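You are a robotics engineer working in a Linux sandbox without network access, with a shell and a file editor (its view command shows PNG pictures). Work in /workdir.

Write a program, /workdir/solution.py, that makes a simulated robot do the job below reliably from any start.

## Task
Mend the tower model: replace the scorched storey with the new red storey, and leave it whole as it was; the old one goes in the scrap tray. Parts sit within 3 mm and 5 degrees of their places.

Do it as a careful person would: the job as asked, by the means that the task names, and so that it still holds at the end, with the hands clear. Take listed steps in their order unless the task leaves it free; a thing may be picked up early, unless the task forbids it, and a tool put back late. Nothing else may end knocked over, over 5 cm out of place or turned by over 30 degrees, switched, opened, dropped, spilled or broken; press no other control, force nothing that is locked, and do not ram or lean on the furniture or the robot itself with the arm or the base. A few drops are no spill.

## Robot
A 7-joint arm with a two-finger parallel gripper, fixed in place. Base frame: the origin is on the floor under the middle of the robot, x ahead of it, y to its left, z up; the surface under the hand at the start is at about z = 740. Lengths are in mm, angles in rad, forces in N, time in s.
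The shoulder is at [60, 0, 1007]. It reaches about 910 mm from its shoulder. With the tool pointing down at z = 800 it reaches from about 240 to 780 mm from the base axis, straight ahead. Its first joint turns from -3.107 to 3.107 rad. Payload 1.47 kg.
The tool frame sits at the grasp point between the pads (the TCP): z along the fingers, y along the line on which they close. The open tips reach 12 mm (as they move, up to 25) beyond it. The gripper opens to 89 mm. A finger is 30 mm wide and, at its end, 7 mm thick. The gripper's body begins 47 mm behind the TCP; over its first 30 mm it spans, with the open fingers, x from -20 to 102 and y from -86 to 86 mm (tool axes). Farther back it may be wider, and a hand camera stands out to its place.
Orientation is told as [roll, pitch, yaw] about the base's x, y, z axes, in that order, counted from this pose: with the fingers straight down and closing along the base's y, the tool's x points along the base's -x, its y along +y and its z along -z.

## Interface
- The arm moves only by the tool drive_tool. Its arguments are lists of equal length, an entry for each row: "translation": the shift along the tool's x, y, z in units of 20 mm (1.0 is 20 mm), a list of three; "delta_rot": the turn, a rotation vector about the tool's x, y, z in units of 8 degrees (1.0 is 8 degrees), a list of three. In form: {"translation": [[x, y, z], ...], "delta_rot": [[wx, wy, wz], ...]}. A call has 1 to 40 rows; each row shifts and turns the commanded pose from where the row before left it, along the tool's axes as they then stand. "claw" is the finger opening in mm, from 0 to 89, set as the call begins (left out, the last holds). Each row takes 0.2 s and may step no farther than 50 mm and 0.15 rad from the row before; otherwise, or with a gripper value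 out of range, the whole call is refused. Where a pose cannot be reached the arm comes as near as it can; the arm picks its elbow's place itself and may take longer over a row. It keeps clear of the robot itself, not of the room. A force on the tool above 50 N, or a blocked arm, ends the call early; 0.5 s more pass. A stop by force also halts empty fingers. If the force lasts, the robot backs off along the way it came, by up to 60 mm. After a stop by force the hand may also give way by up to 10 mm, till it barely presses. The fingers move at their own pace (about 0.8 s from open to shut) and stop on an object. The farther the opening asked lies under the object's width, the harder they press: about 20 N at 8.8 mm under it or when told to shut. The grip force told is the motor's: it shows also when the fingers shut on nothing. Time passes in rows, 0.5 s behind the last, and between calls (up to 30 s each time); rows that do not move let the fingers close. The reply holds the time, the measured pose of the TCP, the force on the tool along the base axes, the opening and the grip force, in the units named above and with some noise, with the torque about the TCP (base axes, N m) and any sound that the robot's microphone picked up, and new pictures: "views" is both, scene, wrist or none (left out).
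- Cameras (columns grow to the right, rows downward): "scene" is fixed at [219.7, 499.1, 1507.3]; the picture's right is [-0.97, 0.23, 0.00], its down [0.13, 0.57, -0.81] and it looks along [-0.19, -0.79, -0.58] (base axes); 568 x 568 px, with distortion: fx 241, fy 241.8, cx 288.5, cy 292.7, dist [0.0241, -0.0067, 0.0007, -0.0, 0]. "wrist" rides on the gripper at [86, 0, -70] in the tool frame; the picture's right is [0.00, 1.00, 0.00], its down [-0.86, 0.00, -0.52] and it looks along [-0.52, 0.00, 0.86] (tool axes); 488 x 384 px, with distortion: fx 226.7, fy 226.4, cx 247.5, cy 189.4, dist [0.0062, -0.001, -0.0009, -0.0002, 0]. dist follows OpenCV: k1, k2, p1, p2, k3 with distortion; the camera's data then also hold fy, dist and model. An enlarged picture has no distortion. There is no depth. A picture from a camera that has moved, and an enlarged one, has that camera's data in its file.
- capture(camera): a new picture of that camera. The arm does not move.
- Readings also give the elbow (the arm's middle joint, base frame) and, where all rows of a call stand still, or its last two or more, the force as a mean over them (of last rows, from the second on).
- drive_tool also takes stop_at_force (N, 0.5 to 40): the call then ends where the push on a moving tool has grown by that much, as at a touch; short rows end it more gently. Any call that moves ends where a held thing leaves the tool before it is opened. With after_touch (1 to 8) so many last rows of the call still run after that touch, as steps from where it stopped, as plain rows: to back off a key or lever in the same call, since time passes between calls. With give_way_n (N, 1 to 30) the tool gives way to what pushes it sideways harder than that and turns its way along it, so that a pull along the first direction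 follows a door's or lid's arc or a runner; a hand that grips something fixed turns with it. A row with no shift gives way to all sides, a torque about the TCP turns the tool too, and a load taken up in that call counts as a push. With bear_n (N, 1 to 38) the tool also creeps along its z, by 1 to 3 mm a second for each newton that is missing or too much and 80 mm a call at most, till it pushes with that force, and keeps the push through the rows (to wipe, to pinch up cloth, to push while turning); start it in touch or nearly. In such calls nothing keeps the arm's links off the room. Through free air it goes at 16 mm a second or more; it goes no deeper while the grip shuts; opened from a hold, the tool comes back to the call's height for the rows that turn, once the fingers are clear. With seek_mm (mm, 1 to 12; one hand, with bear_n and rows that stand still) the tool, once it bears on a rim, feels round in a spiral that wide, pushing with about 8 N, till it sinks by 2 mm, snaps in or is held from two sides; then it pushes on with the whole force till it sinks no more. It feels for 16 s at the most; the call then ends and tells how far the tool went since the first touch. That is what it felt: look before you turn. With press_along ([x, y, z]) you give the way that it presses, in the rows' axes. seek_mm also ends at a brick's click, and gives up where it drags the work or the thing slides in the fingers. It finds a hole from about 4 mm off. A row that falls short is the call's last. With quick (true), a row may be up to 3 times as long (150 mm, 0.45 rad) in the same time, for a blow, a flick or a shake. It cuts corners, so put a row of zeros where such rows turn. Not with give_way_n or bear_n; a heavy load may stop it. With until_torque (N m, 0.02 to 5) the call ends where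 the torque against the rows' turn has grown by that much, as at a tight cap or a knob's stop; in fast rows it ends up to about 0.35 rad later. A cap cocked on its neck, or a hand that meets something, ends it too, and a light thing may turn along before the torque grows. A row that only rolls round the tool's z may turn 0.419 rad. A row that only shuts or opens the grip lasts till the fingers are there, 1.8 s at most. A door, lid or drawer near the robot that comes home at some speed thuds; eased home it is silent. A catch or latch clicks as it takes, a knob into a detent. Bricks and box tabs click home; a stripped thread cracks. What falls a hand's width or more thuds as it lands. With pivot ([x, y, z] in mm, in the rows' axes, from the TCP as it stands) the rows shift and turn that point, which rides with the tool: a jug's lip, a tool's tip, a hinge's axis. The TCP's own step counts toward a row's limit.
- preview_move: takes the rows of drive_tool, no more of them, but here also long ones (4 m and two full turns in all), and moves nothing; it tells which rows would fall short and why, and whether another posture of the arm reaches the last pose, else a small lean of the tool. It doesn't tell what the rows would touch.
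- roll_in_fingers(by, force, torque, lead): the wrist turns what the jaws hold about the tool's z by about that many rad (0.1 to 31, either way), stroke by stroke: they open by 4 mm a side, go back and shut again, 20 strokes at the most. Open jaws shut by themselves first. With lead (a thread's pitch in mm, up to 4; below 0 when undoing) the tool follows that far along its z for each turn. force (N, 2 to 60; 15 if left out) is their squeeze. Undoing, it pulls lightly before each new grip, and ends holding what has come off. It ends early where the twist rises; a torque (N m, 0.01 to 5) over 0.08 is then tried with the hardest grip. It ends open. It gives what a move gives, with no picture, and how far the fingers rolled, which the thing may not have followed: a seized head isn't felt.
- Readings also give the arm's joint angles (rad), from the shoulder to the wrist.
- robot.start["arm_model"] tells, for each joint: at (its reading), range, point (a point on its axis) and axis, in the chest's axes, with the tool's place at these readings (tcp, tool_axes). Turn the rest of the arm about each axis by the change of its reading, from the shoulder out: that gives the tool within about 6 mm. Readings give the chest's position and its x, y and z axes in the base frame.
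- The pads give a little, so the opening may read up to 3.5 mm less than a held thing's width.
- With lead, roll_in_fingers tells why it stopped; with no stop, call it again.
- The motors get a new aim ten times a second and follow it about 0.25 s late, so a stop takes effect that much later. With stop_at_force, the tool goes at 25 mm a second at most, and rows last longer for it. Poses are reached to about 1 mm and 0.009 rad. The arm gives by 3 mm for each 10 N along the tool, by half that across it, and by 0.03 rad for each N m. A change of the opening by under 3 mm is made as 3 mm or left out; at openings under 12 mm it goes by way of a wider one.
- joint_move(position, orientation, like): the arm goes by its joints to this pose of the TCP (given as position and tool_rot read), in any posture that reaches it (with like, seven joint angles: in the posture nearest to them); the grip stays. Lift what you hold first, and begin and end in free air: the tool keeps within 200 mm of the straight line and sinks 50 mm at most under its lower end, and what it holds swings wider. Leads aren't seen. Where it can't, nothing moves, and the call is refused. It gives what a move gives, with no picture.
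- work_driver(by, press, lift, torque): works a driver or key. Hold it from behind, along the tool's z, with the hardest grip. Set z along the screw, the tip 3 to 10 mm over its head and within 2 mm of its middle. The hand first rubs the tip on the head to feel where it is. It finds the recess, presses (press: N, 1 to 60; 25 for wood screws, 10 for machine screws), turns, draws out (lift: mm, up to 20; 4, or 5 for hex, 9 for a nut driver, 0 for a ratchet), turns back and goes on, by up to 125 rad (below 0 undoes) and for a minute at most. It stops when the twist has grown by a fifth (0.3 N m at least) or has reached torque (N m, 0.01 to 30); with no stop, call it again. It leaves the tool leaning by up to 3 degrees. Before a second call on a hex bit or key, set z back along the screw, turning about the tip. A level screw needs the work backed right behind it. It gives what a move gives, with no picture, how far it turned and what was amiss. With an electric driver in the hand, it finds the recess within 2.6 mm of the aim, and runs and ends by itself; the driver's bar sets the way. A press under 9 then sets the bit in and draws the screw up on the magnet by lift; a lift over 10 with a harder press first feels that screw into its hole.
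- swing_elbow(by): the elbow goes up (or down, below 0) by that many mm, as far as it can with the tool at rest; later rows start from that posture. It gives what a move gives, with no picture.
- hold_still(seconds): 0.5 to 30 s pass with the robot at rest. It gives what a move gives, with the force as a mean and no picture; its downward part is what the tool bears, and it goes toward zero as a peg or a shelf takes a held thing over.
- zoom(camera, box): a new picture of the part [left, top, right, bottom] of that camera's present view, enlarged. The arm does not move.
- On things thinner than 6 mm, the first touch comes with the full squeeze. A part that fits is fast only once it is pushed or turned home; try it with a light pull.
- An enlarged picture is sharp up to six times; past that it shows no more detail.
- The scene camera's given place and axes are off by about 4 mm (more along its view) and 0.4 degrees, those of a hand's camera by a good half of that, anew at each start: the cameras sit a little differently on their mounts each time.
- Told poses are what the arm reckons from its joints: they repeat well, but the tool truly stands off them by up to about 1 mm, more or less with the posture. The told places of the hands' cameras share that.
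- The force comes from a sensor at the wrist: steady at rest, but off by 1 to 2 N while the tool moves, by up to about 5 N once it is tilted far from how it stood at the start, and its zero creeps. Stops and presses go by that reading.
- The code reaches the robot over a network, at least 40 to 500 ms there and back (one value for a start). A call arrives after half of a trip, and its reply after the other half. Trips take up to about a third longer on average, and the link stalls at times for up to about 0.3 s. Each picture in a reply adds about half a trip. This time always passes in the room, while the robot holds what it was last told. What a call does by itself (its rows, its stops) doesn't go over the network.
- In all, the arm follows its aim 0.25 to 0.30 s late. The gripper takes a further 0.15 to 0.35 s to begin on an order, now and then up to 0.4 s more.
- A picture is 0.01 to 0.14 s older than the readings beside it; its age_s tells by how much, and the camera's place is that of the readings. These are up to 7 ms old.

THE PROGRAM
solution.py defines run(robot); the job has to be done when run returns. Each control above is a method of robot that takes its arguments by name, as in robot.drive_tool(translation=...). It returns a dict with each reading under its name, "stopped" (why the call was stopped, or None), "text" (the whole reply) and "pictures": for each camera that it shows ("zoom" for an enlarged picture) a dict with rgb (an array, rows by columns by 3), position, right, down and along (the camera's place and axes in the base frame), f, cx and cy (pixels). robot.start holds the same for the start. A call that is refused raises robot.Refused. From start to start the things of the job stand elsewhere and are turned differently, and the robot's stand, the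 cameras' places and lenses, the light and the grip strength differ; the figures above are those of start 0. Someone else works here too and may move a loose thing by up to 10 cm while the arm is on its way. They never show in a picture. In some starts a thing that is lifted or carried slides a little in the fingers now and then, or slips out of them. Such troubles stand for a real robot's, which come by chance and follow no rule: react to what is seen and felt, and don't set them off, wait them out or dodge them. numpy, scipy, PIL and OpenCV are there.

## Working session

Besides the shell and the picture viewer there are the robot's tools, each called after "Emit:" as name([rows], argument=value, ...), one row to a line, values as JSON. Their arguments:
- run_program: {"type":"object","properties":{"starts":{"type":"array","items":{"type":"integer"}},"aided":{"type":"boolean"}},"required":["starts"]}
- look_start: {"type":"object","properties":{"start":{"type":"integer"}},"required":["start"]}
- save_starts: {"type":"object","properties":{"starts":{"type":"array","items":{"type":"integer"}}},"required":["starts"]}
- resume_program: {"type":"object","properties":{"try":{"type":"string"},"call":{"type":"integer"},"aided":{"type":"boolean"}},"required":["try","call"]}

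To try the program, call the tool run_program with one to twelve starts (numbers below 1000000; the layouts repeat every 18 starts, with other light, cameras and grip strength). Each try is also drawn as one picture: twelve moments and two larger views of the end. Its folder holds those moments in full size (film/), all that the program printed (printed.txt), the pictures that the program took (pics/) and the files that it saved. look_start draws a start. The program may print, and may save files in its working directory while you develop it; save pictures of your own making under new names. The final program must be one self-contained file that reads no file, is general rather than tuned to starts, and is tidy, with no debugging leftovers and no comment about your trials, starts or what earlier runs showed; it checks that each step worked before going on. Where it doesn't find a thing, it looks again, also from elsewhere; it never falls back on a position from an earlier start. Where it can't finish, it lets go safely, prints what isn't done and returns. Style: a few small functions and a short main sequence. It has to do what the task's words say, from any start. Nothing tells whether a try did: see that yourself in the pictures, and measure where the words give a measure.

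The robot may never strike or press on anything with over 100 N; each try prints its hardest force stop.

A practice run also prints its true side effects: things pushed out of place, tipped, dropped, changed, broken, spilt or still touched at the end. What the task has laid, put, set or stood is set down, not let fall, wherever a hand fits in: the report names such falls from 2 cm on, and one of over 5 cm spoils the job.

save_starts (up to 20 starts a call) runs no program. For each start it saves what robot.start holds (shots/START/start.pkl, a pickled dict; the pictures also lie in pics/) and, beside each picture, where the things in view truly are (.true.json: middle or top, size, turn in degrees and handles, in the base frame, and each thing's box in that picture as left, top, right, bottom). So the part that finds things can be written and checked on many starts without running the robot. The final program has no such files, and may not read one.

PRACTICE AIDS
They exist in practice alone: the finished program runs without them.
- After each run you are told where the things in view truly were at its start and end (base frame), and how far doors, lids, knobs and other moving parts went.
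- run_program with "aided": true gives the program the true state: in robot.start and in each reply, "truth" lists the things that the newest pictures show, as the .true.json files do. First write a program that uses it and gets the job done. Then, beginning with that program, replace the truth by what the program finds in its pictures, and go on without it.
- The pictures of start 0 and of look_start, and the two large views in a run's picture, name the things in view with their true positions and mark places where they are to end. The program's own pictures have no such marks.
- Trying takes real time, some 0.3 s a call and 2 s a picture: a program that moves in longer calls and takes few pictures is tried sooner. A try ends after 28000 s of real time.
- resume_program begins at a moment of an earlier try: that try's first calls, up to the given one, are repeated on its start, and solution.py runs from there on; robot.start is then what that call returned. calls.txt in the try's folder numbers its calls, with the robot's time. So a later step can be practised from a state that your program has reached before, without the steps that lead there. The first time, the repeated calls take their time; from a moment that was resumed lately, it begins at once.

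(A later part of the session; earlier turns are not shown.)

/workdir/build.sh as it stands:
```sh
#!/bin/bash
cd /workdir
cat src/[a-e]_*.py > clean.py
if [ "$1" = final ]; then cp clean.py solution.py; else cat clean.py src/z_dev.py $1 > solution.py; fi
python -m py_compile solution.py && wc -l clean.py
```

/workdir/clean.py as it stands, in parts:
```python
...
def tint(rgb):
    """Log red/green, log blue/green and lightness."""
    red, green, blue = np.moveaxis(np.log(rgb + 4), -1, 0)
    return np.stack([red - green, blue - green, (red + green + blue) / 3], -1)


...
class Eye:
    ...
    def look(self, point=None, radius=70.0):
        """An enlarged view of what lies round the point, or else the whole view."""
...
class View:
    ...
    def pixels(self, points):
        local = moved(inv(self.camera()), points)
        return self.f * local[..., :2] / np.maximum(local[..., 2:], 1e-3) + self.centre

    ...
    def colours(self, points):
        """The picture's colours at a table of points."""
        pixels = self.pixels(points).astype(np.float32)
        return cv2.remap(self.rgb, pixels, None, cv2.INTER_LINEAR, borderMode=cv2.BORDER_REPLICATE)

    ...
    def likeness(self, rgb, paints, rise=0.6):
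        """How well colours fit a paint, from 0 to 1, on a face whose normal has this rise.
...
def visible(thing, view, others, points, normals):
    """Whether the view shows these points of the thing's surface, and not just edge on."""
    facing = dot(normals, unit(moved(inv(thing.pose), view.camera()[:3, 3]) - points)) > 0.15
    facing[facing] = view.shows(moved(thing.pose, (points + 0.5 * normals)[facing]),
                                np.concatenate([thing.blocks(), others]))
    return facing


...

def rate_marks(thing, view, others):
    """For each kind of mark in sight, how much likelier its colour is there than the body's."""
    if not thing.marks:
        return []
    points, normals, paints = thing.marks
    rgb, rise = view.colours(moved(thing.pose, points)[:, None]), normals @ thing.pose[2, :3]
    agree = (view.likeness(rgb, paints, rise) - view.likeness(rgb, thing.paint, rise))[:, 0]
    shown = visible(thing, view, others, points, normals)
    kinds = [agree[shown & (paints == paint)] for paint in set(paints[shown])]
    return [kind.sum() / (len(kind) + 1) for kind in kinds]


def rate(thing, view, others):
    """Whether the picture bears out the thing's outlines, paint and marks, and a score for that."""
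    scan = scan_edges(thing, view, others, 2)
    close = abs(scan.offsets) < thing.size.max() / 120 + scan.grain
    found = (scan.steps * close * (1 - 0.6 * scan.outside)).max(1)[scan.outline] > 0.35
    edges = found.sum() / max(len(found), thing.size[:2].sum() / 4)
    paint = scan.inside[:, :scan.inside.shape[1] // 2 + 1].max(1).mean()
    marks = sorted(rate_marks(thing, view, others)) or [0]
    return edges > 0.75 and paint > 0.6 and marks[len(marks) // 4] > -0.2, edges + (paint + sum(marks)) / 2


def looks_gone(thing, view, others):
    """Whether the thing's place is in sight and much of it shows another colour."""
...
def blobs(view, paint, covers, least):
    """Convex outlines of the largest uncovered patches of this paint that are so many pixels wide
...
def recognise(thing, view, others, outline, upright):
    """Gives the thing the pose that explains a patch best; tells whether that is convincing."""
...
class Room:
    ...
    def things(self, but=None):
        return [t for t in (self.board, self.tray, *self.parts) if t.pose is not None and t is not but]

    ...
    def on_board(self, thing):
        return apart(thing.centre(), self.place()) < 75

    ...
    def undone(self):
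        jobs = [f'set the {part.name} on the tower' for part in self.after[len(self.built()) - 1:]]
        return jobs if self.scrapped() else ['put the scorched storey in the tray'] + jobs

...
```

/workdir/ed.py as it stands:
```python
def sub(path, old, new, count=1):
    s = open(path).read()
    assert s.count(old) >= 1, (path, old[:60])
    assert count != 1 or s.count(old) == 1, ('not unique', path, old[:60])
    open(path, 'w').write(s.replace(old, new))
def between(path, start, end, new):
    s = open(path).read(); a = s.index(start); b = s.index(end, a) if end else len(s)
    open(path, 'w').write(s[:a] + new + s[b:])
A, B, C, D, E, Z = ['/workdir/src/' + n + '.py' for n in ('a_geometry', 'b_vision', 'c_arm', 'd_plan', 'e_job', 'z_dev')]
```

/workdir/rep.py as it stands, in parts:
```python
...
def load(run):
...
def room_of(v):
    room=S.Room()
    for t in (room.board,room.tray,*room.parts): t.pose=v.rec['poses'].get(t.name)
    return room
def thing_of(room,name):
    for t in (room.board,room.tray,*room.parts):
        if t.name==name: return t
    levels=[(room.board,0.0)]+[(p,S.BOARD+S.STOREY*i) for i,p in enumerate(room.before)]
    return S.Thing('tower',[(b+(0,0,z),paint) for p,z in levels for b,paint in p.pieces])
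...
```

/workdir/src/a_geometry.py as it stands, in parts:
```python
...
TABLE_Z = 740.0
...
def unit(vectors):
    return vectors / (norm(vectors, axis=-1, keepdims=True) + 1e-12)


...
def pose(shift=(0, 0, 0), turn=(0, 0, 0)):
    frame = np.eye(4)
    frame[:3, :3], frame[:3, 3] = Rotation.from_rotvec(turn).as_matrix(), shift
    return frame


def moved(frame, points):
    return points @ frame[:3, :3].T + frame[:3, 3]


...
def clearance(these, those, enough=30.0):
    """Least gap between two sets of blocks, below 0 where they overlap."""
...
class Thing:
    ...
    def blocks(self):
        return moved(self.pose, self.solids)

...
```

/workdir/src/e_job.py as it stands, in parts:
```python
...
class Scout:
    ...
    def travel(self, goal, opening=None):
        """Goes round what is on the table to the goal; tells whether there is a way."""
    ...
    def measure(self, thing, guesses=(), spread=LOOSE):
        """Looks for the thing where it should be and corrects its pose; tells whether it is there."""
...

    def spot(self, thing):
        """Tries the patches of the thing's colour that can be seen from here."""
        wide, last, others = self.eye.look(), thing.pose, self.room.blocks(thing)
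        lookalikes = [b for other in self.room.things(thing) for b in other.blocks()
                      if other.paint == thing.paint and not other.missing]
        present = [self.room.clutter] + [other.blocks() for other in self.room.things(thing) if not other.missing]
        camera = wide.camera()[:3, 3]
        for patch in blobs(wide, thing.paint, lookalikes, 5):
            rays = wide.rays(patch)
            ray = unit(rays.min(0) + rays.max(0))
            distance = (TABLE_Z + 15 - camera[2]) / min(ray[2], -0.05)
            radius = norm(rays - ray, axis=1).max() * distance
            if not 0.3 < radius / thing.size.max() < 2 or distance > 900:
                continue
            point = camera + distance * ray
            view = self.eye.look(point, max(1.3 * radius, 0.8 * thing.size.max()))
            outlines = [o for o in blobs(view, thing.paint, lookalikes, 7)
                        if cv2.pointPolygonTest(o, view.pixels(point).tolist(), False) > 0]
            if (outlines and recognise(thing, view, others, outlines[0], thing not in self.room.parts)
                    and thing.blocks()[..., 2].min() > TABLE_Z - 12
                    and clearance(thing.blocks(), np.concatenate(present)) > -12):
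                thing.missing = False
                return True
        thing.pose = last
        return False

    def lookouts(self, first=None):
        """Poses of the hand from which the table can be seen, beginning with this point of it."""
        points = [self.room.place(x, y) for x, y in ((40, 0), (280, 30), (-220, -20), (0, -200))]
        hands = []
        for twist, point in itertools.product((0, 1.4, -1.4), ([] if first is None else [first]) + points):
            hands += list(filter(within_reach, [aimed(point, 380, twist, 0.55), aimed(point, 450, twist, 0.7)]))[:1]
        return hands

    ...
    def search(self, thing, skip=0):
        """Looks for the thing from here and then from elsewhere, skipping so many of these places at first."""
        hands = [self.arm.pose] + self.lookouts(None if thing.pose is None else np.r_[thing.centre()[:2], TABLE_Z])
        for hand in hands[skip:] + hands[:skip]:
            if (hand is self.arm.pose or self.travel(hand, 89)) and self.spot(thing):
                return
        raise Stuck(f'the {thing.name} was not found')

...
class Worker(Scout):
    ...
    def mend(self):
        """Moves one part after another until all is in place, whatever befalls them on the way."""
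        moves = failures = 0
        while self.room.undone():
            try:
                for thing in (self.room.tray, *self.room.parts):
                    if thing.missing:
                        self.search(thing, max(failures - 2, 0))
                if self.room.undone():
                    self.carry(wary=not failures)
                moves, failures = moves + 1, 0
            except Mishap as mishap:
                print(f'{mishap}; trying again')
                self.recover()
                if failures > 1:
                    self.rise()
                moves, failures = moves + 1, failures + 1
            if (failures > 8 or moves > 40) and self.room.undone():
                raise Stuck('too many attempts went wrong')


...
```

Emit:
run_program(starts=[12,3,13,14,16,17], aided=true)

```text
start 12: the program ran to its end; ended at 456 s after 411 calls; force stops 0; side effects: none; picture: runs/015_start12/film.png
truly, at the start (base frame, mm): grey storey middle [569.0, -428.0, 775.0], turned -135.0 degrees; red storey middle [613.0, -269.0, 759.0], turned -161.0 degrees; cream storey middle [566.0, -424.0, 837.0], turned -135.0 degrees; yellow storey middle [569.0, -428.0, 868.0], turned -135.0 degrees; blue storey middle [566.0, -424.0, 899.0], turned -135.0 degrees; white storey middle [569.0, -428.0, 930.0], turned -135.0 degrees; model roof middle [569.0, -428.0, 964.0], turned -135.0 degrees; scorched storey middle [569.0, -428.0, 806.0], turned -135.0 degrees; scrap tray top [375.0, -700.0, 744.0], turned -135.0 degrees
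truly, at the end (base frame, mm): grey storey middle [569.0, -428.0, 775.0], turned -135.0 degrees; red storey middle [569.0, -428.0, 806.0], turned -135.0 degrees; cream storey middle [565.0, -425.0, 837.0], turned -135.0 degrees; yellow storey middle [569.0, -428.0, 868.0], turned -135.0 degrees; blue storey middle [565.0, -424.0, 899.0], turned -135.0 degrees; white storey middle [568.0, -427.0, 930.0], turned -135.0 degrees; model roof middle [569.0, -427.0, 964.0], turned -135.0 degrees; scorched storey middle [373.0, -699.0, 763.0], turned -165.0 degrees; scrap tray top [375.0, -700.0, 744.0], turned -135.0 degrees; tower baseboard middle [569.0, -428.0, 752.0], turned -135.0 degrees
the scorched storey was dropped; trying again
the cream storey was dropped; trying again
the roof is not where it should be; trying again
The tower is mended.
t=456 calls=411 cpu=14

start 3: the program ran to its end; ended at 277 s after 237 calls; force stops 0; side effects: none; picture: runs/015_start3/film.png
truly, at the start (base frame, mm): grey storey middle [499.0, -357.0, 775.0], turned -135.0 degrees; red storey middle [590.0, -203.0, 759.0], turned -172.0 degrees; cream storey middle [495.0, -354.0, 837.0], turned -135.0 degrees; yellow storey middle [499.0, -357.0, 868.0], turned -135.0 degrees; blue storey middle [495.0, -354.0, 899.0], turned -135.0 degrees; white storey middle [499.0, -357.0, 930.0], turned -135.0 degrees; model roof middle [498.0, -357.0, 964.0], turned -135.0 degrees; scorched storey middle [499.0, -357.0, 806.0], turned -135.0 degrees; scrap tray top [304.0, -629.0, 744.0], turned -135.0 degrees
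truly, at the end (base frame, mm): grey storey middle [498.0, -357.0, 775.0], turned -135.0 degrees; red storey middle [590.0, -203.0, 759.0], turned -172.0 degrees; cream storey middle [470.0, -105.0, 770.0], turned 135.0 degrees; yellow storey middle [287.0, -293.0, 759.0], turned -135.0 degrees; blue storey middle [441.0, -156.0, 759.0], turned -134.0 degrees; white storey middle [372.0, -230.0, 759.0], turned -135.0 degrees; model roof middle [340.0, -433.0, 762.0], turned -135.0 degrees; scorched storey middle [303.0, -628.0, 763.0], turned -135.0 degrees; scrap tray top [304.0, -629.0, 744.0], turned -135.0 degrees; tower baseboard middle [499.0, -357.0, 752.0], turned -135.0 degrees
the cream storey was dropped; trying again
the cream storey is not where it should be; trying again
Stopped: the cream storey was not found. Not done: set the red storey on the tower; set the cream storey on the tower; set the yellow storey on the tower; set the blue storey on the tower; set the white storey on the tower; set the roof on the tower.
t=277 calls=237 cpu=21

start 13: the program ran to its end; ended at 448 s after 359 calls; force stops 0; side effects: none; picture: runs/015_start13/film.png
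truly, at the start (base frame, mm): grey storey middle [499.0, -357.0, 775.0], turned -135.0 degrees; red storey middle [382.0, -181.0, 759.0], turned 32.0 degrees; cream storey middle [495.0, -354.0, 837.0], turned -135.0 degrees; yellow storey middle [499.0, -357.0, 868.0], turned -135.0 degrees; blue storey middle [495.0, -354.0, 899.0], turned -135.0 degrees; white storey middle [499.0, -357.0, 930.0], turned -135.0 degrees; model roof middle [498.0, -357.0, 964.0], turned -135.0 degrees; scorched storey middle [499.0, -357.0, 806.0], turned -135.0 degrees; scrap tray top [304.0, -629.0, 744.0], turned -135.0 degrees
truly, at the end (base frame, mm): grey storey middle [499.0, -357.0, 775.0], turned -135.0 degrees; red storey middle [498.0, -357.0, 806.0], turned -135.0 degrees; cream storey middle [495.0, -354.0, 837.0], turned -135.0 degrees; yellow storey middle [499.0, -357.0, 868.0], turned -135.0 degrees; blue storey middle [495.0, -354.0, 899.0], turned -135.0 degrees; white storey middle [498.0, -357.0, 930.0], turned -136.0 degrees; model roof middle [498.0, -357.0, 964.0], turned -135.0 degrees; scorched storey middle [302.0, -628.0, 763.0], turned -135.0 degrees; scrap tray top [304.0, -629.0, 744.0], turned -135.0 degrees; tower baseboard middle [499.0, -357.0, 752.0], turned -135.0 degrees
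the scorched storey was dropped; trying again
The tower is mended.
t=448 calls=359 cpu=13

start 14: the program ran to its end; ended at 148 s after 176 calls; force stops 0; side effects: none; picture: runs/015_start14/film.png
truly, at the start (base frame, mm): grey storey middle [499.0, -357.0, 775.0], turned -135.0 degrees; red storey middle [611.0, -252.0, 759.0], turned 17.0 degrees; cream storey middle [495.0, -354.0, 837.0], turned -135.0 degrees; yellow storey middle [499.0, -357.0, 868.0], turned -135.0 degrees; blue storey middle [495.0, -354.0, 899.0], turned -135.0 degrees; white storey middle [499.0, -357.0, 930.0], turned -135.0 degrees; model roof middle [498.0, -357.0, 964.0], turned -135.0 degrees; scorched storey middle [499.0, -357.0, 806.0], turned -135.0 degrees; scrap tray top [304.0, -629.0, 744.0], turned -135.0 degrees
truly, at the end (base frame, mm): grey storey middle [498.0, -357.0, 775.0], turned -135.0 degrees; red storey middle [611.0, -252.0, 759.0], turned 17.0 degrees; cream storey middle [495.0, -354.0, 837.0], turned -135.0 degrees; yellow storey middle [499.0, -358.0, 868.0], turned -135.0 degrees; blue storey middle [496.0, -355.0, 899.0], turned -135.0 degrees; white storey middle [414.0, -261.0, 759.0], turned 171.0 degrees; model roof middle [309.0, -282.0, 762.0], turned -138.0 degrees; scorched storey middle [498.0, -357.0, 806.0], turned -135.0 degrees; scrap tray top [304.0, -629.0, 744.0], turned -135.0 degrees; tower baseboard middle [499.0, -357.0, 752.0], turned -135.0 degrees
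the white storey was dropped; trying again
Stopped: the white storey was not found. Not done: put the scorched storey in the tray; set the red storey on the tower; set the cream storey on the tower; set the yellow storey on the tower; set the blue storey on the tower; set the white storey on the tower; set the roof on the tower.
t=148 calls=176 cpu=28

start 16: the program ran to its end; ended at 506 s after 380 calls; force stops 0; side effects: none; picture: runs/015_start16/film.png
truly, at the start (base frame, mm): grey storey middle [534.0, -322.0, 775.0], turned -135.0 degrees; red storey middle [669.0, -245.0, 759.0], turned -155.0 degrees; cream storey middle [530.0, -318.0, 837.0], turned -135.0 degrees; yellow storey middle [534.0, -322.0, 868.0], turned -135.0 degrees; blue storey middle [530.0, -318.0, 899.0], turned -135.0 degrees; white storey middle [534.0, -322.0, 930.0], turned -135.0 degrees; model roof middle [534.0, -322.0, 964.0], turned -135.0 degrees; scorched storey middle [534.0, -322.0, 806.0], turned -135.0 degrees; scrap tray top [339.0, -594.0, 744.0], turned -135.0 degrees
truly, at the end (base frame, mm): grey storey middle [534.0, -322.0, 775.0], turned -135.0 degrees; red storey middle [534.0, -322.0, 806.0], turned -135.0 degrees; cream storey middle [530.0, -318.0, 837.0], turned -135.0 degrees; yellow storey middle [534.0, -322.0, 868.0], turned -135.0 degrees; blue storey middle [530.0, -318.0, 899.0], turned -135.0 degrees; white storey middle [534.0, -322.0, 930.0], turned -135.0 degrees; model roof middle [533.0, -322.0, 964.0], turned -135.0 degrees; scorched storey middle [338.0, -593.0, 763.0], turned -135.0 degrees; scrap tray top [339.0, -594.0, 744.0], turned -135.0 degrees; tower baseboard middle [534.0, -322.0, 752.0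], turned -135.0 degrees
the blue storey was dropped; trying again
the blue storey was dropped; trying again
the white storey is not where it should be; trying again
The tower is mended.
t=506 calls=380 cpu=16

start 17: the program ran to its end; ended at 590 s after 480 calls; force stops 0; side effects: none; picture: runs/015_start17/film.png
truly, at the start (base frame, mm): grey storey middle [569.0, -428.0, 775.0], turned -135.0 degrees; red storey middle [529.0, -259.0, 759.0], turned -128.0 degrees; cream storey middle [566.0, -424.0, 837.0], turned -135.0 degrees; yellow storey middle [569.0, -428.0, 868.0], turned -135.0 degrees; blue storey middle [566.0, -424.0, 899.0], turned -135.0 degrees; white storey middle [569.0, -428.0, 930.0], turned -135.0 degrees; model roof middle [569.0, -428.0, 964.0], turned -135.0 degrees; scorched storey middle [569.0, -428.0, 806.0], turned -135.0 degrees; scrap tray top [375.0, -700.0, 744.0], turned -135.0 degrees
truly, at the end (base frame, mm): grey storey middle [569.0, -427.0, 775.0], turned -135.0 degrees; red storey middle [569.0, -427.0, 806.0], turned -135.0 degrees; cream storey middle [566.0, -423.0, 837.0], turned -135.0 degrees; yellow storey middle [569.0, -427.0, 868.0], turned -135.0 degrees; blue storey middle [565.0, -423.0, 899.0], turned -135.0 degrees; white storey middle [569.0, -427.0, 930.0], turned -135.0 degrees; model roof middle [568.0, -427.0, 964.0], turned -135.0 degrees; scorched storey middle [371.0, -698.0, 763.0], turned -135.0 degrees; scrap tray top [375.0, -700.0, 744.0], turned -135.0 degrees; tower baseboard middle [569.0, -427.0, 752.0], turned -135.0 degrees
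the roof was dropped; trying again
the grey storey was dropped; trying again
The tower is mended.
t=590 calls=480 cpu=19
```

```bash
cd /workdir && cat > lg.sh <<'E'
#!/bin/bash
# lg.sh run from to [grep -v pattern]
awk -F'#' -v a=$2 -v b=$3 '{split($2,x," "); if (x[1]>=a && x[1]<=b) print}' runs/$1/log.txt | grep -v -E "${4:-preview}" | sed -e 's/truetilt/tt/; s/stop_at_force/saf/; s/stopped in row/STOP/' | cut -c1-${5:-170}
E
chmod +x lg.sh; for r in 3 14 17; do echo "## $r"; grep -E "DROPPED|raised|choose|=====" runs/015_start$r/log.txt | grep -v -E "put raised" | cut -c1-190 | tail -n $([ $r = 17 ] && echo 22 || echo 8); done
```

```text
## 3
 167.9 #145 choose scorched storey 12 goals lee 5 -> ('[0.0 0.0 27.5]', 54.0, '[0.00 -0.00 -0.10]', '[-0.00 0.00 0.41]', '[329.6 52.3 6.5] yaw 0.0 tilt 0.1') (0.2s)
 195.8 #164 put =========== scorched storey [329.7 52.3 4.3] yaw -0.3 tilt 0.4 off [0.2 -0.0 -2.2 -0.4 0.0 -0.3] (0.2s)
 195.8 #164 choose cream storey 20 goals lee 5 -> None (0.3s)
 195.8 #164 choose cream storey 20 goals lee 2 -> None (0.3s)
 195.8 #164 choose cream storey 20 goals lee 5 -> None (0.3s)
 195.8 #164 choose cream storey 20 goals lee 2 -> None (0.3s)
 195.8 #165 choose cream storey 32 goals lee 5 -> ('[0.0 -7.8 -11.0]', 54.0, '[0.45 -0.43 1.02]', '[-0.37 0.37 0.78]', '[-270.5 -225.0 40.0] yaw -90.0 tilt 90.0') (0.6s)
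 203.2 #169 carry raised Mishap('the cream storey is not where it should be')
## 14
  24.4 #20 choose roof 20 goals lee 5 -> ('[0.0 0.0 32.0]', 54.0, '[0.00 0.00 -0.10]', '[0.00 0.00 -0.03]', '[45.0 -165.0 0.0] yaw 0.0 tilt 0.1') (0.2s)
  52.4 #43 put =========== roof [45.5 -164.5 1.0] yaw 0.0 tilt 0.3 off [0.5 0.5 1.0 -0.4 0.0 0.0] (0.4s)
  52.4 #44 choose white storey 20 goals lee 5 -> ('[0.0 0.0 27.5]', 54.0, '[0.00 0.00 -0.10]', '[0.00 0.00 -0.29]', '[-60.0 -165.0 0.0] yaw 0.0 tilt 0.1') (0.4s)
  71.6 #60 DROPPED white storey [-19.5 -90.2 236.2] yaw 8.1 tilt 29.5
  71.6 #60 carry raised Mishap('the white storey was dropped')
## 17
 228.9 #183 choose roof 20 goals lee 2 -> None (0.2s)
 228.9 #184 choose grey storey 20 goals lee 5 -> ('[-0.0 0.0 27.5]', 80.0, '[0.00 -0.00 1.48]', '[-0.00 0.00 1.01]', '[-255.0 -165.0 0.0] yaw 0.0 tilt 0.0') (0.3s)
 263.0 #208 put =========== grey storey [-256.0 -164.7 1.0] yaw -0.4 tilt 0.3 off [-1.0 0.3 1.0 -0.1 -0.3 -0.4] (0.3s)
 263.0 #209 choose roof 15 goals lee 5 -> ('[0.0 0.0 32.0]', 54.0, '[0.00 0.00 0.03]', '[0.00 0.00 0.38]', '[285.0 -105.0 0.0] yaw 0.0 tilt 0.0') (0.1s)
 294.9 #233 put =========== roof [284.7 -104.8 1.0] yaw -0.4 tilt 0.2 off [-0.3 0.2 1.0 -0.2 -0.0 -0.4] (0.3s)
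 294.9 #234 choose grey storey 1 goals lee 5 -> ('[0.0 0.0 27.5]', 54.0, '[-0.00 0.00 -0.57]', '[0.00 0.00 -0.09]', '[-0.0 0.0 16.0] yaw 0.0 tilt 0.0') (0.1s)
 319.3 #249 DROPPED grey storey [-217.7 -138.1 139.7] yaw -9.0 tilt 25.0
 319.3 #249 carry raised Mishap('the grey storey was dropped')
 322.3 #253 choose grey storey 1 goals lee 5 -> ('[0.0 0.0 27.5]', 54.0, '[0.01 0.01 -0.93]', '[0.00 0.00 -0.09]', '[-0.0 0.0 16.0] yaw 0.0 tilt 0.0') (0.1s)
 368.4 #289 put =========== grey storey [-0.4 -1.3 18.5] yaw 0.4 tilt 1.0 off [-0.4 -1.3 2.5 -1.0 -0.3 0.4] (0.6s)
 368.4 #290 choose red storey 1 goals lee 5 -> ('[0.0 0.0 27.5]', 54.0, '[-0.00 -0.00 -0.16]', '[0.00 0.00 -0.08]', '[-0.5 -1.3 49.5] yaw 0.4 tilt 0.0') (0.1s)
 399.1 #316 put =========== red storey [-0.2 -0.7 48.1] yaw 0.2 tilt 0.1 off [0.4 0.6 -0.4 0.1 -0.1 -0.1] (0.3s)
 399.1 #317 choose cream storey 1 goals lee 5 -> ('[0.0 0.0 27.5]', 54.0, '[0.00 0.00 0.13]', '[0.00 0.00 -0.09]', '[-0.3 -0.7 79.1] yaw 0.2 tilt 0.0') (0.1s)
 435.0 #347 put =========== cream storey [-1.3 -1.4 79.4] yaw 0.4 tilt 0.1 off [-0.6 -0.2 0.3 -0.1 -0.1 0.1] (0.3s)
 435.0 #348 choose yellow storey 1 goals lee 5 -> ('[0.0 0.0 27.5]', 54.0, '[0.00 0.00 0.20]', '[0.00 0.00 -0.09]', '[-1.3 -1.4 110.4] yaw 0.4 tilt 0.0') (0.1s)
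 467.9 #375 put =========== yellow storey [-0.9 -0.9 110.3] yaw 0.3 tilt 0.1 off [-0.1 0.4 -0.0 -0.1 -0.1 0.0] (0.3s)
 467.9 #376 choose blue storey 1 goals lee 5 -> ('[0.0 0.0 27.5]', 54.0, '[0.00 0.00 -0.09]', '[0.00 0.00 -0.09]', '[-1.0 -0.9 141.3] yaw 0.3 tilt 0.0') (0.1s)
 503.3 #405 put =========== blue storey [-0.7 -1.3 141.1] yaw 0.3 tilt 0.1 off [0.0 0.0 0.0 0.1 -0.0 0.0] (0.3s)
 503.3 #406 choose white storey 1 goals lee 5 -> ('[0.0 0.0 27.5]', 54.0, '[-0.00 -0.00 -0.35]', '[0.00 0.00 -0.09]', '[-0.7 -1.3 172.1] yaw 0.3 tilt 0.0') (0.1s)
 549.2 #448 put =========== white storey [-1.1 -1.2 172.3] yaw -0.0 tilt 0.0 off [-0.4 0.1 0.1 0.0 0.0 -0.3] (0.5s)
 549.2 #449 choose roof 1 goals lee 5 -> ('[0.0 0.0 32.0]', 54.0, '[0.00 0.00 0.38]', '[0.00 0.00 -0.09]', '[-1.2 -1.2 203.3] yaw -0.0 tilt 0.0') (0.1s)
 587.3 #478 put =========== roof [-0.7 -1.7 202.4] yaw -0.0 tilt 0.3 off [0.1 -0.4 -1.0 -0.3 -0.0 -0.3] (0.3s)
```

```bash
cd /workdir && ./lg.sh 015_start14 60 176 "preview|drive|route|n=24|spot" 165 | head -24; ./lg.sh 015_start3 120 237 "preview|drive|route|n=24|spot" 165 | grep -E "cream" | head -24
```

```text
  71.6 #60 DROPPED white storey [-19.5 -90.2 236.2] yaw 8.1 tilt 29.5
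  71.6 #60 carry raised Mishap('the white storey was dropped')
  74.4 #63 best_fit white storey n=4 ok [1.00 1.00 0.55 0.75] [412.8 -261.0 740.1] yaw 171.2 tilt 0.7 ERR [-1.0 0.0 0.1] 0.2 tt 0 (0.1s)
  74.4 #64 best_fit white storey n=4 ok [0.78 1.00 0.74] [463.3 -266.9 631.9] yaw -179.8 tilt 69.4 ERR [36.4 7.0 -120.7] 9.2 tt 0 (0.0s)
  78.4 #68 best_fit white storey n=4 NO [0.47 0.56 -0.22] [105.2 -42.5 825.4] yaw 89.4 tilt 146.9 ERR [-298.9 214.4 49.6] -81.6 tt 0 (0.1s)
  78.4 #69 best_fit white storey n=22 ok [1.00 0.94 0.34 0.67] [412.3 -261.0 740.6] yaw 170.9 tilt 0.5 ERR [-1.6 0.1 0.6] -0.1 tt 0 (0.3s)
  78.4 #69 best_fit white storey n=4 ok [1.00 0.94 0.35 0.67] [412.3 -261.0 740.7] yaw 170.9 tilt 0.4 ERR [-1.6 0.1 0.7] -0.1 tt 0 (0.1s)
  78.4 #70 best_fit white storey n=22 NO [0.00 0.00 0.00] [412.3 -261.0 740.7] yaw 170.9 tilt 0.4 ERR [-1.6 0.1 0.7] -0.1 tt 0 (0.0s)
  78.4 #70 best_fit white storey n=4 NO [0.00 0.00 0.00] [412.3 -261.0 740.7] yaw 170.9 tilt 0.4 ERR [-1.6 0.1 0.7] -0.1 tt 0 (0.0s)
  78.4 #71 best_fit white storey n=22 NO [0.20 0.66 -0.24 0.75] [200.6 -47.7 662.9] yaw 46.0 tilt 18.9 ERR [-207.1 212.9 -78.1] -125.0 tt 0 (0.3s)
  78.4 #71 best_fit white storey n=4 NO [0.19 0.67 -0.09 0.62] [211.9 -49.3 694.6] yaw -132.3 tilt 165.3 ERR [-207.1 211.9 -83.7] 56.7 tt 0 (0.1s)
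  78.4 #72 best_fit white storey n=4 NO [0.22 0.48 0.00 0.80] [419.8 -283.0 870.4] yaw 125.8 tilt 68.9 ERR [-7.8 -9.8 117.9] -45.2 tt 0 (0.1s)
  78.4 #73 best_fit white storey n=4 NO [0.32 0.67 -0.29 0.69] [75.5 -137.3 511.6] yaw 134.5 tilt 8.9 ERR [-337.6 120.8 -228.6] -36.5 tt 0 (0.1s)
  83.0 #77 best_fit white storey n=22 NO [0.76 0.83 -0.50 0.80] [562.0 -304.5 989.6] yaw -125.3 tilt 131.7 ERR [135.0 -37.1 217.1] 63.7 tt 0 (0.3s)
  83.0 #77 best_fit white storey n=4 NO [0.86 0.75 -0.50 0.75] [560.6 -298.0 994.2] yaw -118.0 tilt 131.6 ERR [133.4 -30.7 221.7] 71.0 tt 0 (0.1s)
  83.0 #78 best_fit white storey n=22 ok [1.00 1.00 0.67] [412.0 -261.4 741.0] yaw 170.9 tilt 0.8 ERR [-1.9 -0.2 1.0] -0.1 tt 0 (0.3s)
  83.0 #78 best_fit white storey n=4 ok [1.00 1.00 0.67] [412.3 -261.4 740.9] yaw 170.9 tilt 0.6 ERR [-1.8 -0.2 0.9] -0.1 tt 0 (0.1s)
  83.0 #79 best_fit white storey n=4 NO [0.34 0.50 0.14 0.40] [429.6 -326.0 889.3] yaw 45.1 tilt 92.2 ERR [2.2 -50.9 129.0] -125.9 tt 0 (0.1s)
  83.0 #80 best_fit white storey n=4 NO [0.21 0.49 0.14] [408.3 -303.8 885.4] yaw -130.7 tilt 85.4 ERR [8.2 -56.4 127.5] 58.3 tt 0 (0.1s)
  83.0 #81 best_fit white storey n=22 NO [0.18 0.35 0.17] [408.3 -303.8 885.4] yaw -130.7 tilt 85.4 ERR [8.2 -56.4 127.5] 58.3 tt 0 (0.0s)
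  83.0 #81 best_fit white storey n=4 NO [0.26 0.35 0.20] [406.5 -304.4 886.2] yaw -126.8 tilt 88.0 ERR [7.8 -55.5 127.4] 62.2 tt 0 (0.1s)
  87.2 #86 best_fit white storey n=22 NO [0.68 0.64 -0.56 0.80] [438.3 -472.1 1017.1] yaw -126.6 tilt 133.1 ERR [11.5 -204.9 244.3] 62.4 tt 0 (0.3s)
  87.2 #86 best_fit white storey n=4 NO [0.66 0.64 -0.55 0.80] [438.7 -472.3 1016.8] yaw -126.7 tilt 133.2 ERR [11.9 -205.1 243.9] 62.3 tt 0 (0.1s)
  87.2 #87 best_fit white storey n=22 NO [0.25 0.54 -0.50 0.75] [409.5 -361.7 880.7] yaw -139.2 tilt 94.6 ERR [-18.6 -87.3 119.6] 49.8 tt 0 (0.3s)
 143.8 #126 choose cream storey 20 goals lee 5 -> ('[0.0 0.0 27.5]', 54.0, '[0.00 -0.00 -0.10]', '[0.00 0.00 -0.63]', '[-210.0 -195.0 0.0] yaw 0.0 tilt 0.0') (0.4s)
 148.2 #131 best_fit cream storey n=1 ok [1.00 1.00 0.61 0.69] [499.5 -356.4 816.2] yaw -135.1 tilt 0.1 ERR [0.9 0.1 -1.8] -0.1 tt 0 (0.0s)
 149.9 #133 best_fit cream storey n=1 ok [0.99 1.00 0.55 0.69] [499.4 -356.5 816.1] yaw -135.1 tilt 0.0 ERR [0.9 0.0 -1.9] -0.1 tt 0 (0.0s)
 152.8 #135 best_fit cream storey n=1 ok [1.00 1.00 0.67 0.70] [499.5 -356.3 815.8] yaw -135.0 tilt 0.3 ERR [1.0 0.2 -2.2] -0.0 tt 0 (0.0s)
 165.0 #141 DROPPED cream storey [-180.7 -183.3 184.6] yaw 9.3 tilt 56.7
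 165.0 #141 carry raised Mishap('the cream storey was dropped')
 167.9 #144 best_fit cream storey n=22 ok [0.96 0.96 0.52 0.67 0.75] [479.6 -95.8 785.6] yaw 135.2 tilt 155.6 ERR [0.6 0.3 -0.6] 0.2 tt 156 (0.3s)
 167.9 #144 best_fit cream storey n=4 ok [0.96 0.96 0.52 0.67 0.75] [479.7 -95.9 785.7] yaw 135.2 tilt 155.4 ERR [0.6 0.2 -0.4] 0.2 tt 156 (0.1s)
 195.8 #164 choose cream storey 20 goals lee 5 -> None (0.3s)
 195.8 #164 choose cream storey 20 goals lee 2 -> None (0.3s)
 195.8 #164 choose cream storey 20 goals lee 5 -> None (0.3s)
 195.8 #164 choose cream storey 20 goals lee 2 -> None (0.3s)
 195.8 #165 choose cream storey 32 goals lee 5 -> ('[0.0 -7.8 -11.0]', 54.0, '[0.45 -0.43 1.02]', '[-0.37 0.37 0.78]', '[-270.5 -225.0 40.0] yaw -90.0 tilt 90.0') (0
 203.2 #169 best_fit cream storey n=1 NO [0.96 0.93 -0.59 0.67] [479.4 -95.6 784.5] yaw 135.1 tilt 155.3 ERR [0.3 0.6 -1.6] 0.1 tt 156 (0.0s)
 203.2 #169 carry raised Mishap('the cream storey is not where it should be')
 206.5 #172 best_fit cream storey n=20 NO [0.99 0.93 -0.67 0.67] [479.4 -95.6 784.6] yaw 135.1 tilt 154.8 ERR [0.2 0.5 -1.4] 0.1 tt 156 (0.3s)
 206.5 #172 best_fit cream storey n=4 NO [0.97 0.93 -0.67 0.67] [479.5 -95.6 784.7] yaw 135.1 tilt 154.6 ERR [0.2 0.5 -1.3] 0.1 tt 156 (0.1s)
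 212.1 #176 best_fit cream storey n=4 NO [0.97 0.88 -0.67 0.50 0.61] [479.3 -96.0 784.4] yaw 134.9 tilt 154.3 ERR [0.0 -0.1 -1.5] -0.1 tt 156 (0.1s)
 215.5 #180 best_fit cream storey n=22 NO [0.87 0.78 -0.75 0.00] [470.0 -104.8 756.3] yaw 135.1 tilt 24.3 ERR [9.1 8.9 1.6] 0.1 tt 156 (0.3s)
 215.5 #180 best_fit cream storey n=4 NO [0.97 0.96 -0.67 0.67] [479.0 -97.0 787.7] yaw 135.3 tilt 153.8 ERR [-0.5 -1.1 1.9] 0.3 tt 156 (0.1s)
 219.1 #184 best_fit cream storey n=22 NO [0.50 0.51 -0.46 0.50] [610.4 88.6 529.1] yaw 56.1 tilt 101.9 ERR [155.0 183.1 -250.3] -78.9 tt 156 (0.2s)
 219.1 #184 best_fit cream storey n=4 NO [0.59 0.50 -0.43 0.17] [611.2 87.9 530.1] yaw 52.8 tilt 101.6 ERR [155.6 181.9 -249.2] -82.2 tt 156 (0.1s)
 223.8 #188 best_fit cream storey n=20 NO [0.77 0.85 -0.67] [475.8 -99.0 755.4] yaw -44.9 tilt 4.0 ERR [1.6 1.3 4.0] -179.9 tt 156 (0.3s)
 223.8 #188 best_fit cream storey n=4 NO [0.71 0.71 -0.58] [473.4 -103.8 762.6] yaw 135.1 tilt 6.7 ERR [8.1 6.7 10.9] 0.1 tt 156 (0.1s)
```

```bash
cd /workdir && python rep.py runs/015_start3 144 169 172 180; python - <<'E'
import rep, clean as S, numpy as np
V={v.n:v for v in rep.load('runs/015_start3')}
for n in (144,169,172,180):
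    v=V[n]; name,pose=v.rec['fits'][-1][:2]; room=rep.room_of(v); t=rep.thing_of(room,name); o=room.blocks(t); t.pose=pose
    p,nr,pa=t.marks; sh=S.visible(t,v,o,p,nr); rgb=v.colours(S.moved(pose,p)[:,None])
    for i in np.nonzero(sh)[0]:
        if pa[i]!='glass': print(n,pa[i],p[i],(nr[i]@pose[2,:3]).round(2),(S.tint(rgb[i,0])-v.eye.table).round(2))
E
```

```text
144 hole [  0.  -24.   -0.1] 0.91 [-0.12 -0.03 -0.81]
144 hole [12.5 24.  -0.1] 0.91 [-0.11 -0.04 -0.95]
144 white [  0. -45.   3.] 0.91 [-0.21  0.25  0.64]
144 white [-21. -45.   7.] -0.01 [-0.19  0.23 -0.12]
169 hole [  0.  -24.   -0.1] 0.91 [-0.14  0.06 -0.39]
169 hole [12.5 24.  -0.1] 0.91 [-0.14  0.06 -0.33]
169 white [  0. -45.   3.] 0.91 [-0.21  0.24  0.57]
169 white [  0. -50.   7.] 0.42 [-0.2   0.23  0.34]
172 hole [  0.  -24.   -0.1] 0.9 [-0.14  0.08 -0.4 ]
172 hole [12.5 24.  -0.1] 0.9 [-0.15  0.07 -0.39]
172 white [  0. -45.   3.] 0.9 [-0.21  0.25  0.53]
172 white [  0. -50.   7.] 0.43 [-0.2   0.23  0.31]
180 hole [  0.  -24.   -0.1] 0.9 [-0.16  0.11  0.11]
180 hole [12.5 24.  -0.1] 0.9 [-0.16  0.11 -0.26]
180 white [  0. -45.   3.] 0.9 [-0.21  0.25  0.6 ]
180 white [  0. -50.   7.] 0.44 [-0.2   0.23  0.41]
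```

View /workdir/pics/a.png

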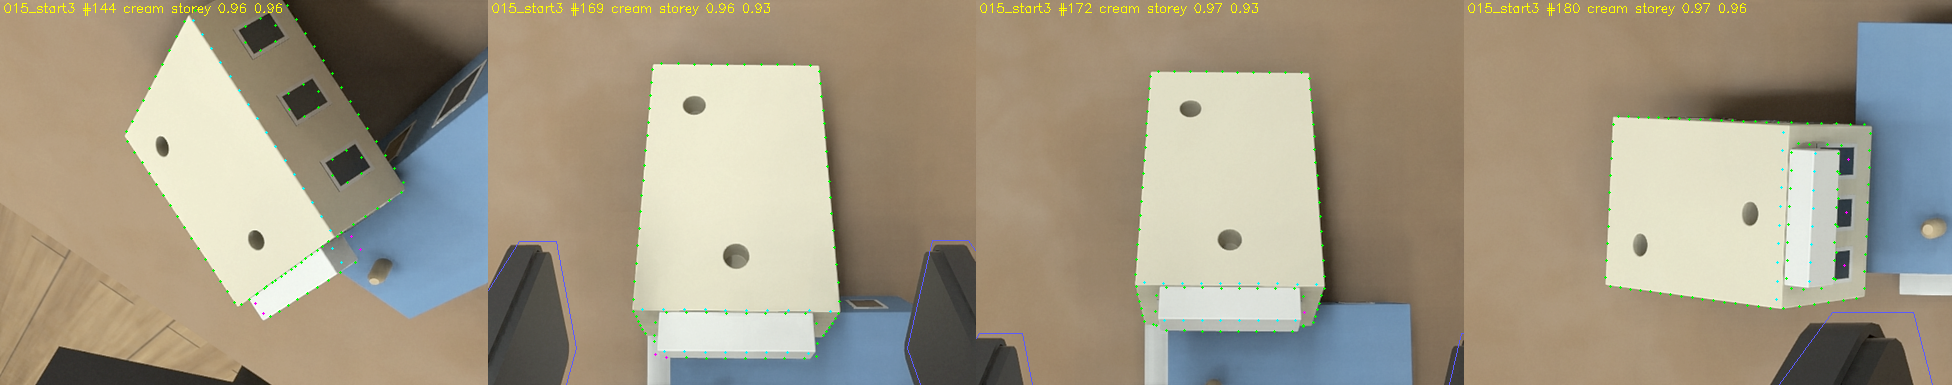

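```bash
cd /workdir && python - <<'E'
from ed import *
between(B,"def rate_marks","def rate(",'''def rate_marks(thing, view, others):
    """For each kind of mark in sight, how much likelier its colour is there than the body's.
    Holes are told by being darker than the face beside them."""
    if not thing.marks:
        return []
    points, normals, paints = thing.marks
    rgb, beside = (view.colours(moved(thing.pose, places)[:, None]) for places in (points, points * (0.5, 0.5, 1)))
    rise, darker = normals @ thing.pose[2, :3], (tint(beside) - tint(rgb))[:, 0, 2]
    agree = (view.likeness(rgb, paints, rise) - view.likeness(rgb, thing.paint, rise))[:, 0]
    agree = np.where(paints == 'hole', np.clip(6 * darker - 1.3, -1, 1), agree)
    shown = visible(thing, view, others, points, normals)
    kinds = [agree[shown & (paints == paint)] for paint in set(paints[shown])]
    return [kind.sum() / (len(kind) + 1) for kind in kinds]


''')
between(E,"    def spot(","    def lookouts",'''    def has_room(self, thing, view):
        """Whether the thing can be where it seems. What it has knocked away from there goes missing."""
        blocks = thing.blocks()
        crossed = [other for other in self.room.things(thing)
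                   if not other.missing and clearance(blocks, other.blocks()) < -12]
        if (blocks[..., 2].min() < TABLE_Z - 12 or clearance(blocks, self.room.clutter) < -12
                or any(self.room.on_board(o) and not looks_gone(o, view, self.room.clutter) for o in crossed)):
            return False
        for other in crossed:
            other.missing = True
        return True

    def spot(self, thing):
        """Tries the patches of the thing's colour that can be seen from here."""
        wide, last, others = self.eye.look(), thing.pose, self.room.blocks(thing)
        lookalikes = [b for other in self.room.things(thing) for b in other.blocks()
                      if other.paint == thing.paint and not other.missing]
        camera = wide.camera()[:3, 3]
        for patch in blobs(wide, thing.paint, lookalikes, 5):
            rays = wide.rays(patch)
            ray = unit(rays.min(0) + rays.max(0))
            distance = (TABLE_Z + 15 - camera[2]) / min(ray[2], -0.05)
            radius = norm(rays - ray, axis=1).max() * distance
            if not 0.3 < radius / thing.size.max() < 2 or distance > 900:
                continue
            point = camera + distance * ray
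            view = self.eye.look(point, max(1.3 * radius, 0.8 * thing.size.max()))
            outlines = [o for o in blobs(view, thing.paint, lookalikes, 7)
                        if cv2.pointPolygonTest(o, view.pixels(point).tolist(), False) > 0]
            if (outlines and recognise(thing, view, others, outlines[0], thing not in self.room.parts)
                    and self.has_room(thing, wide)):
                thing.missing = False
                return True
        thing.pose = last
        return False

''')
sub(E,"""            if (hand is self.arm.pose or self.travel(hand, 89)) and self.spot(thing):
                return
""","""            if hand is self.arm.pose or self.travel(hand, 89):
                if self.spot(thing) or (thing.pose is not None and self.measure(thing)):
                    return
""")
sub(E,"""                for thing in (self.room.tray, *self.room.parts):
                    if thing.missing:
                        self.search(thing, max(failures - 2, 0))
                if self.room.undone():
""","""                lost = [thing for thing in (self.room.tray, *self.room.parts) if thing.missing]
                if lost:
                    self.search(lost[0], max(failures - 2, 0))
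                    continue
""")
E
sed -n '/def mend/,/^def run/p' src/e_job.py
```

```text
    def mend(self):
        """Moves one part after another until all is in place, whatever befalls them on the way."""
        moves = failures = 0
        while self.room.undone():
            try:
                lost = [thing for thing in (self.room.tray, *self.room.parts) if thing.missing]
                if lost:
                    self.search(lost[0], max(failures - 2, 0))
                    continue
                    self.carry(wary=not failures)
                moves, failures = moves + 1, 0
            except Mishap as mishap:
                print(f'{mishap}; trying again')
                self.recover()
                if failures > 1:
                    self.rise()
                moves, failures = moves + 1, failures + 1
            if (failures > 8 or moves > 40) and self.room.undone():
                raise Stuck('too many attempts went wrong')


def run(robot):
```

```bash
cd /workdir && python - <<'E'
from ed import *
sub(E,"""                lost = [thing for thing in (self.room.tray, *self.room.parts) if thing.missing]
                if lost:
                    self.search(lost[0], max(failures - 2, 0))
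                    continue
""","""                for thing in (self.room.tray, *self.room.parts) * 2:
                    if thing.missing:
                        self.search(thing, max(failures - 2, 0))
                if self.room.undone():
""")
E
./build.sh t_drop.py
```

```text
1107 clean.py
```

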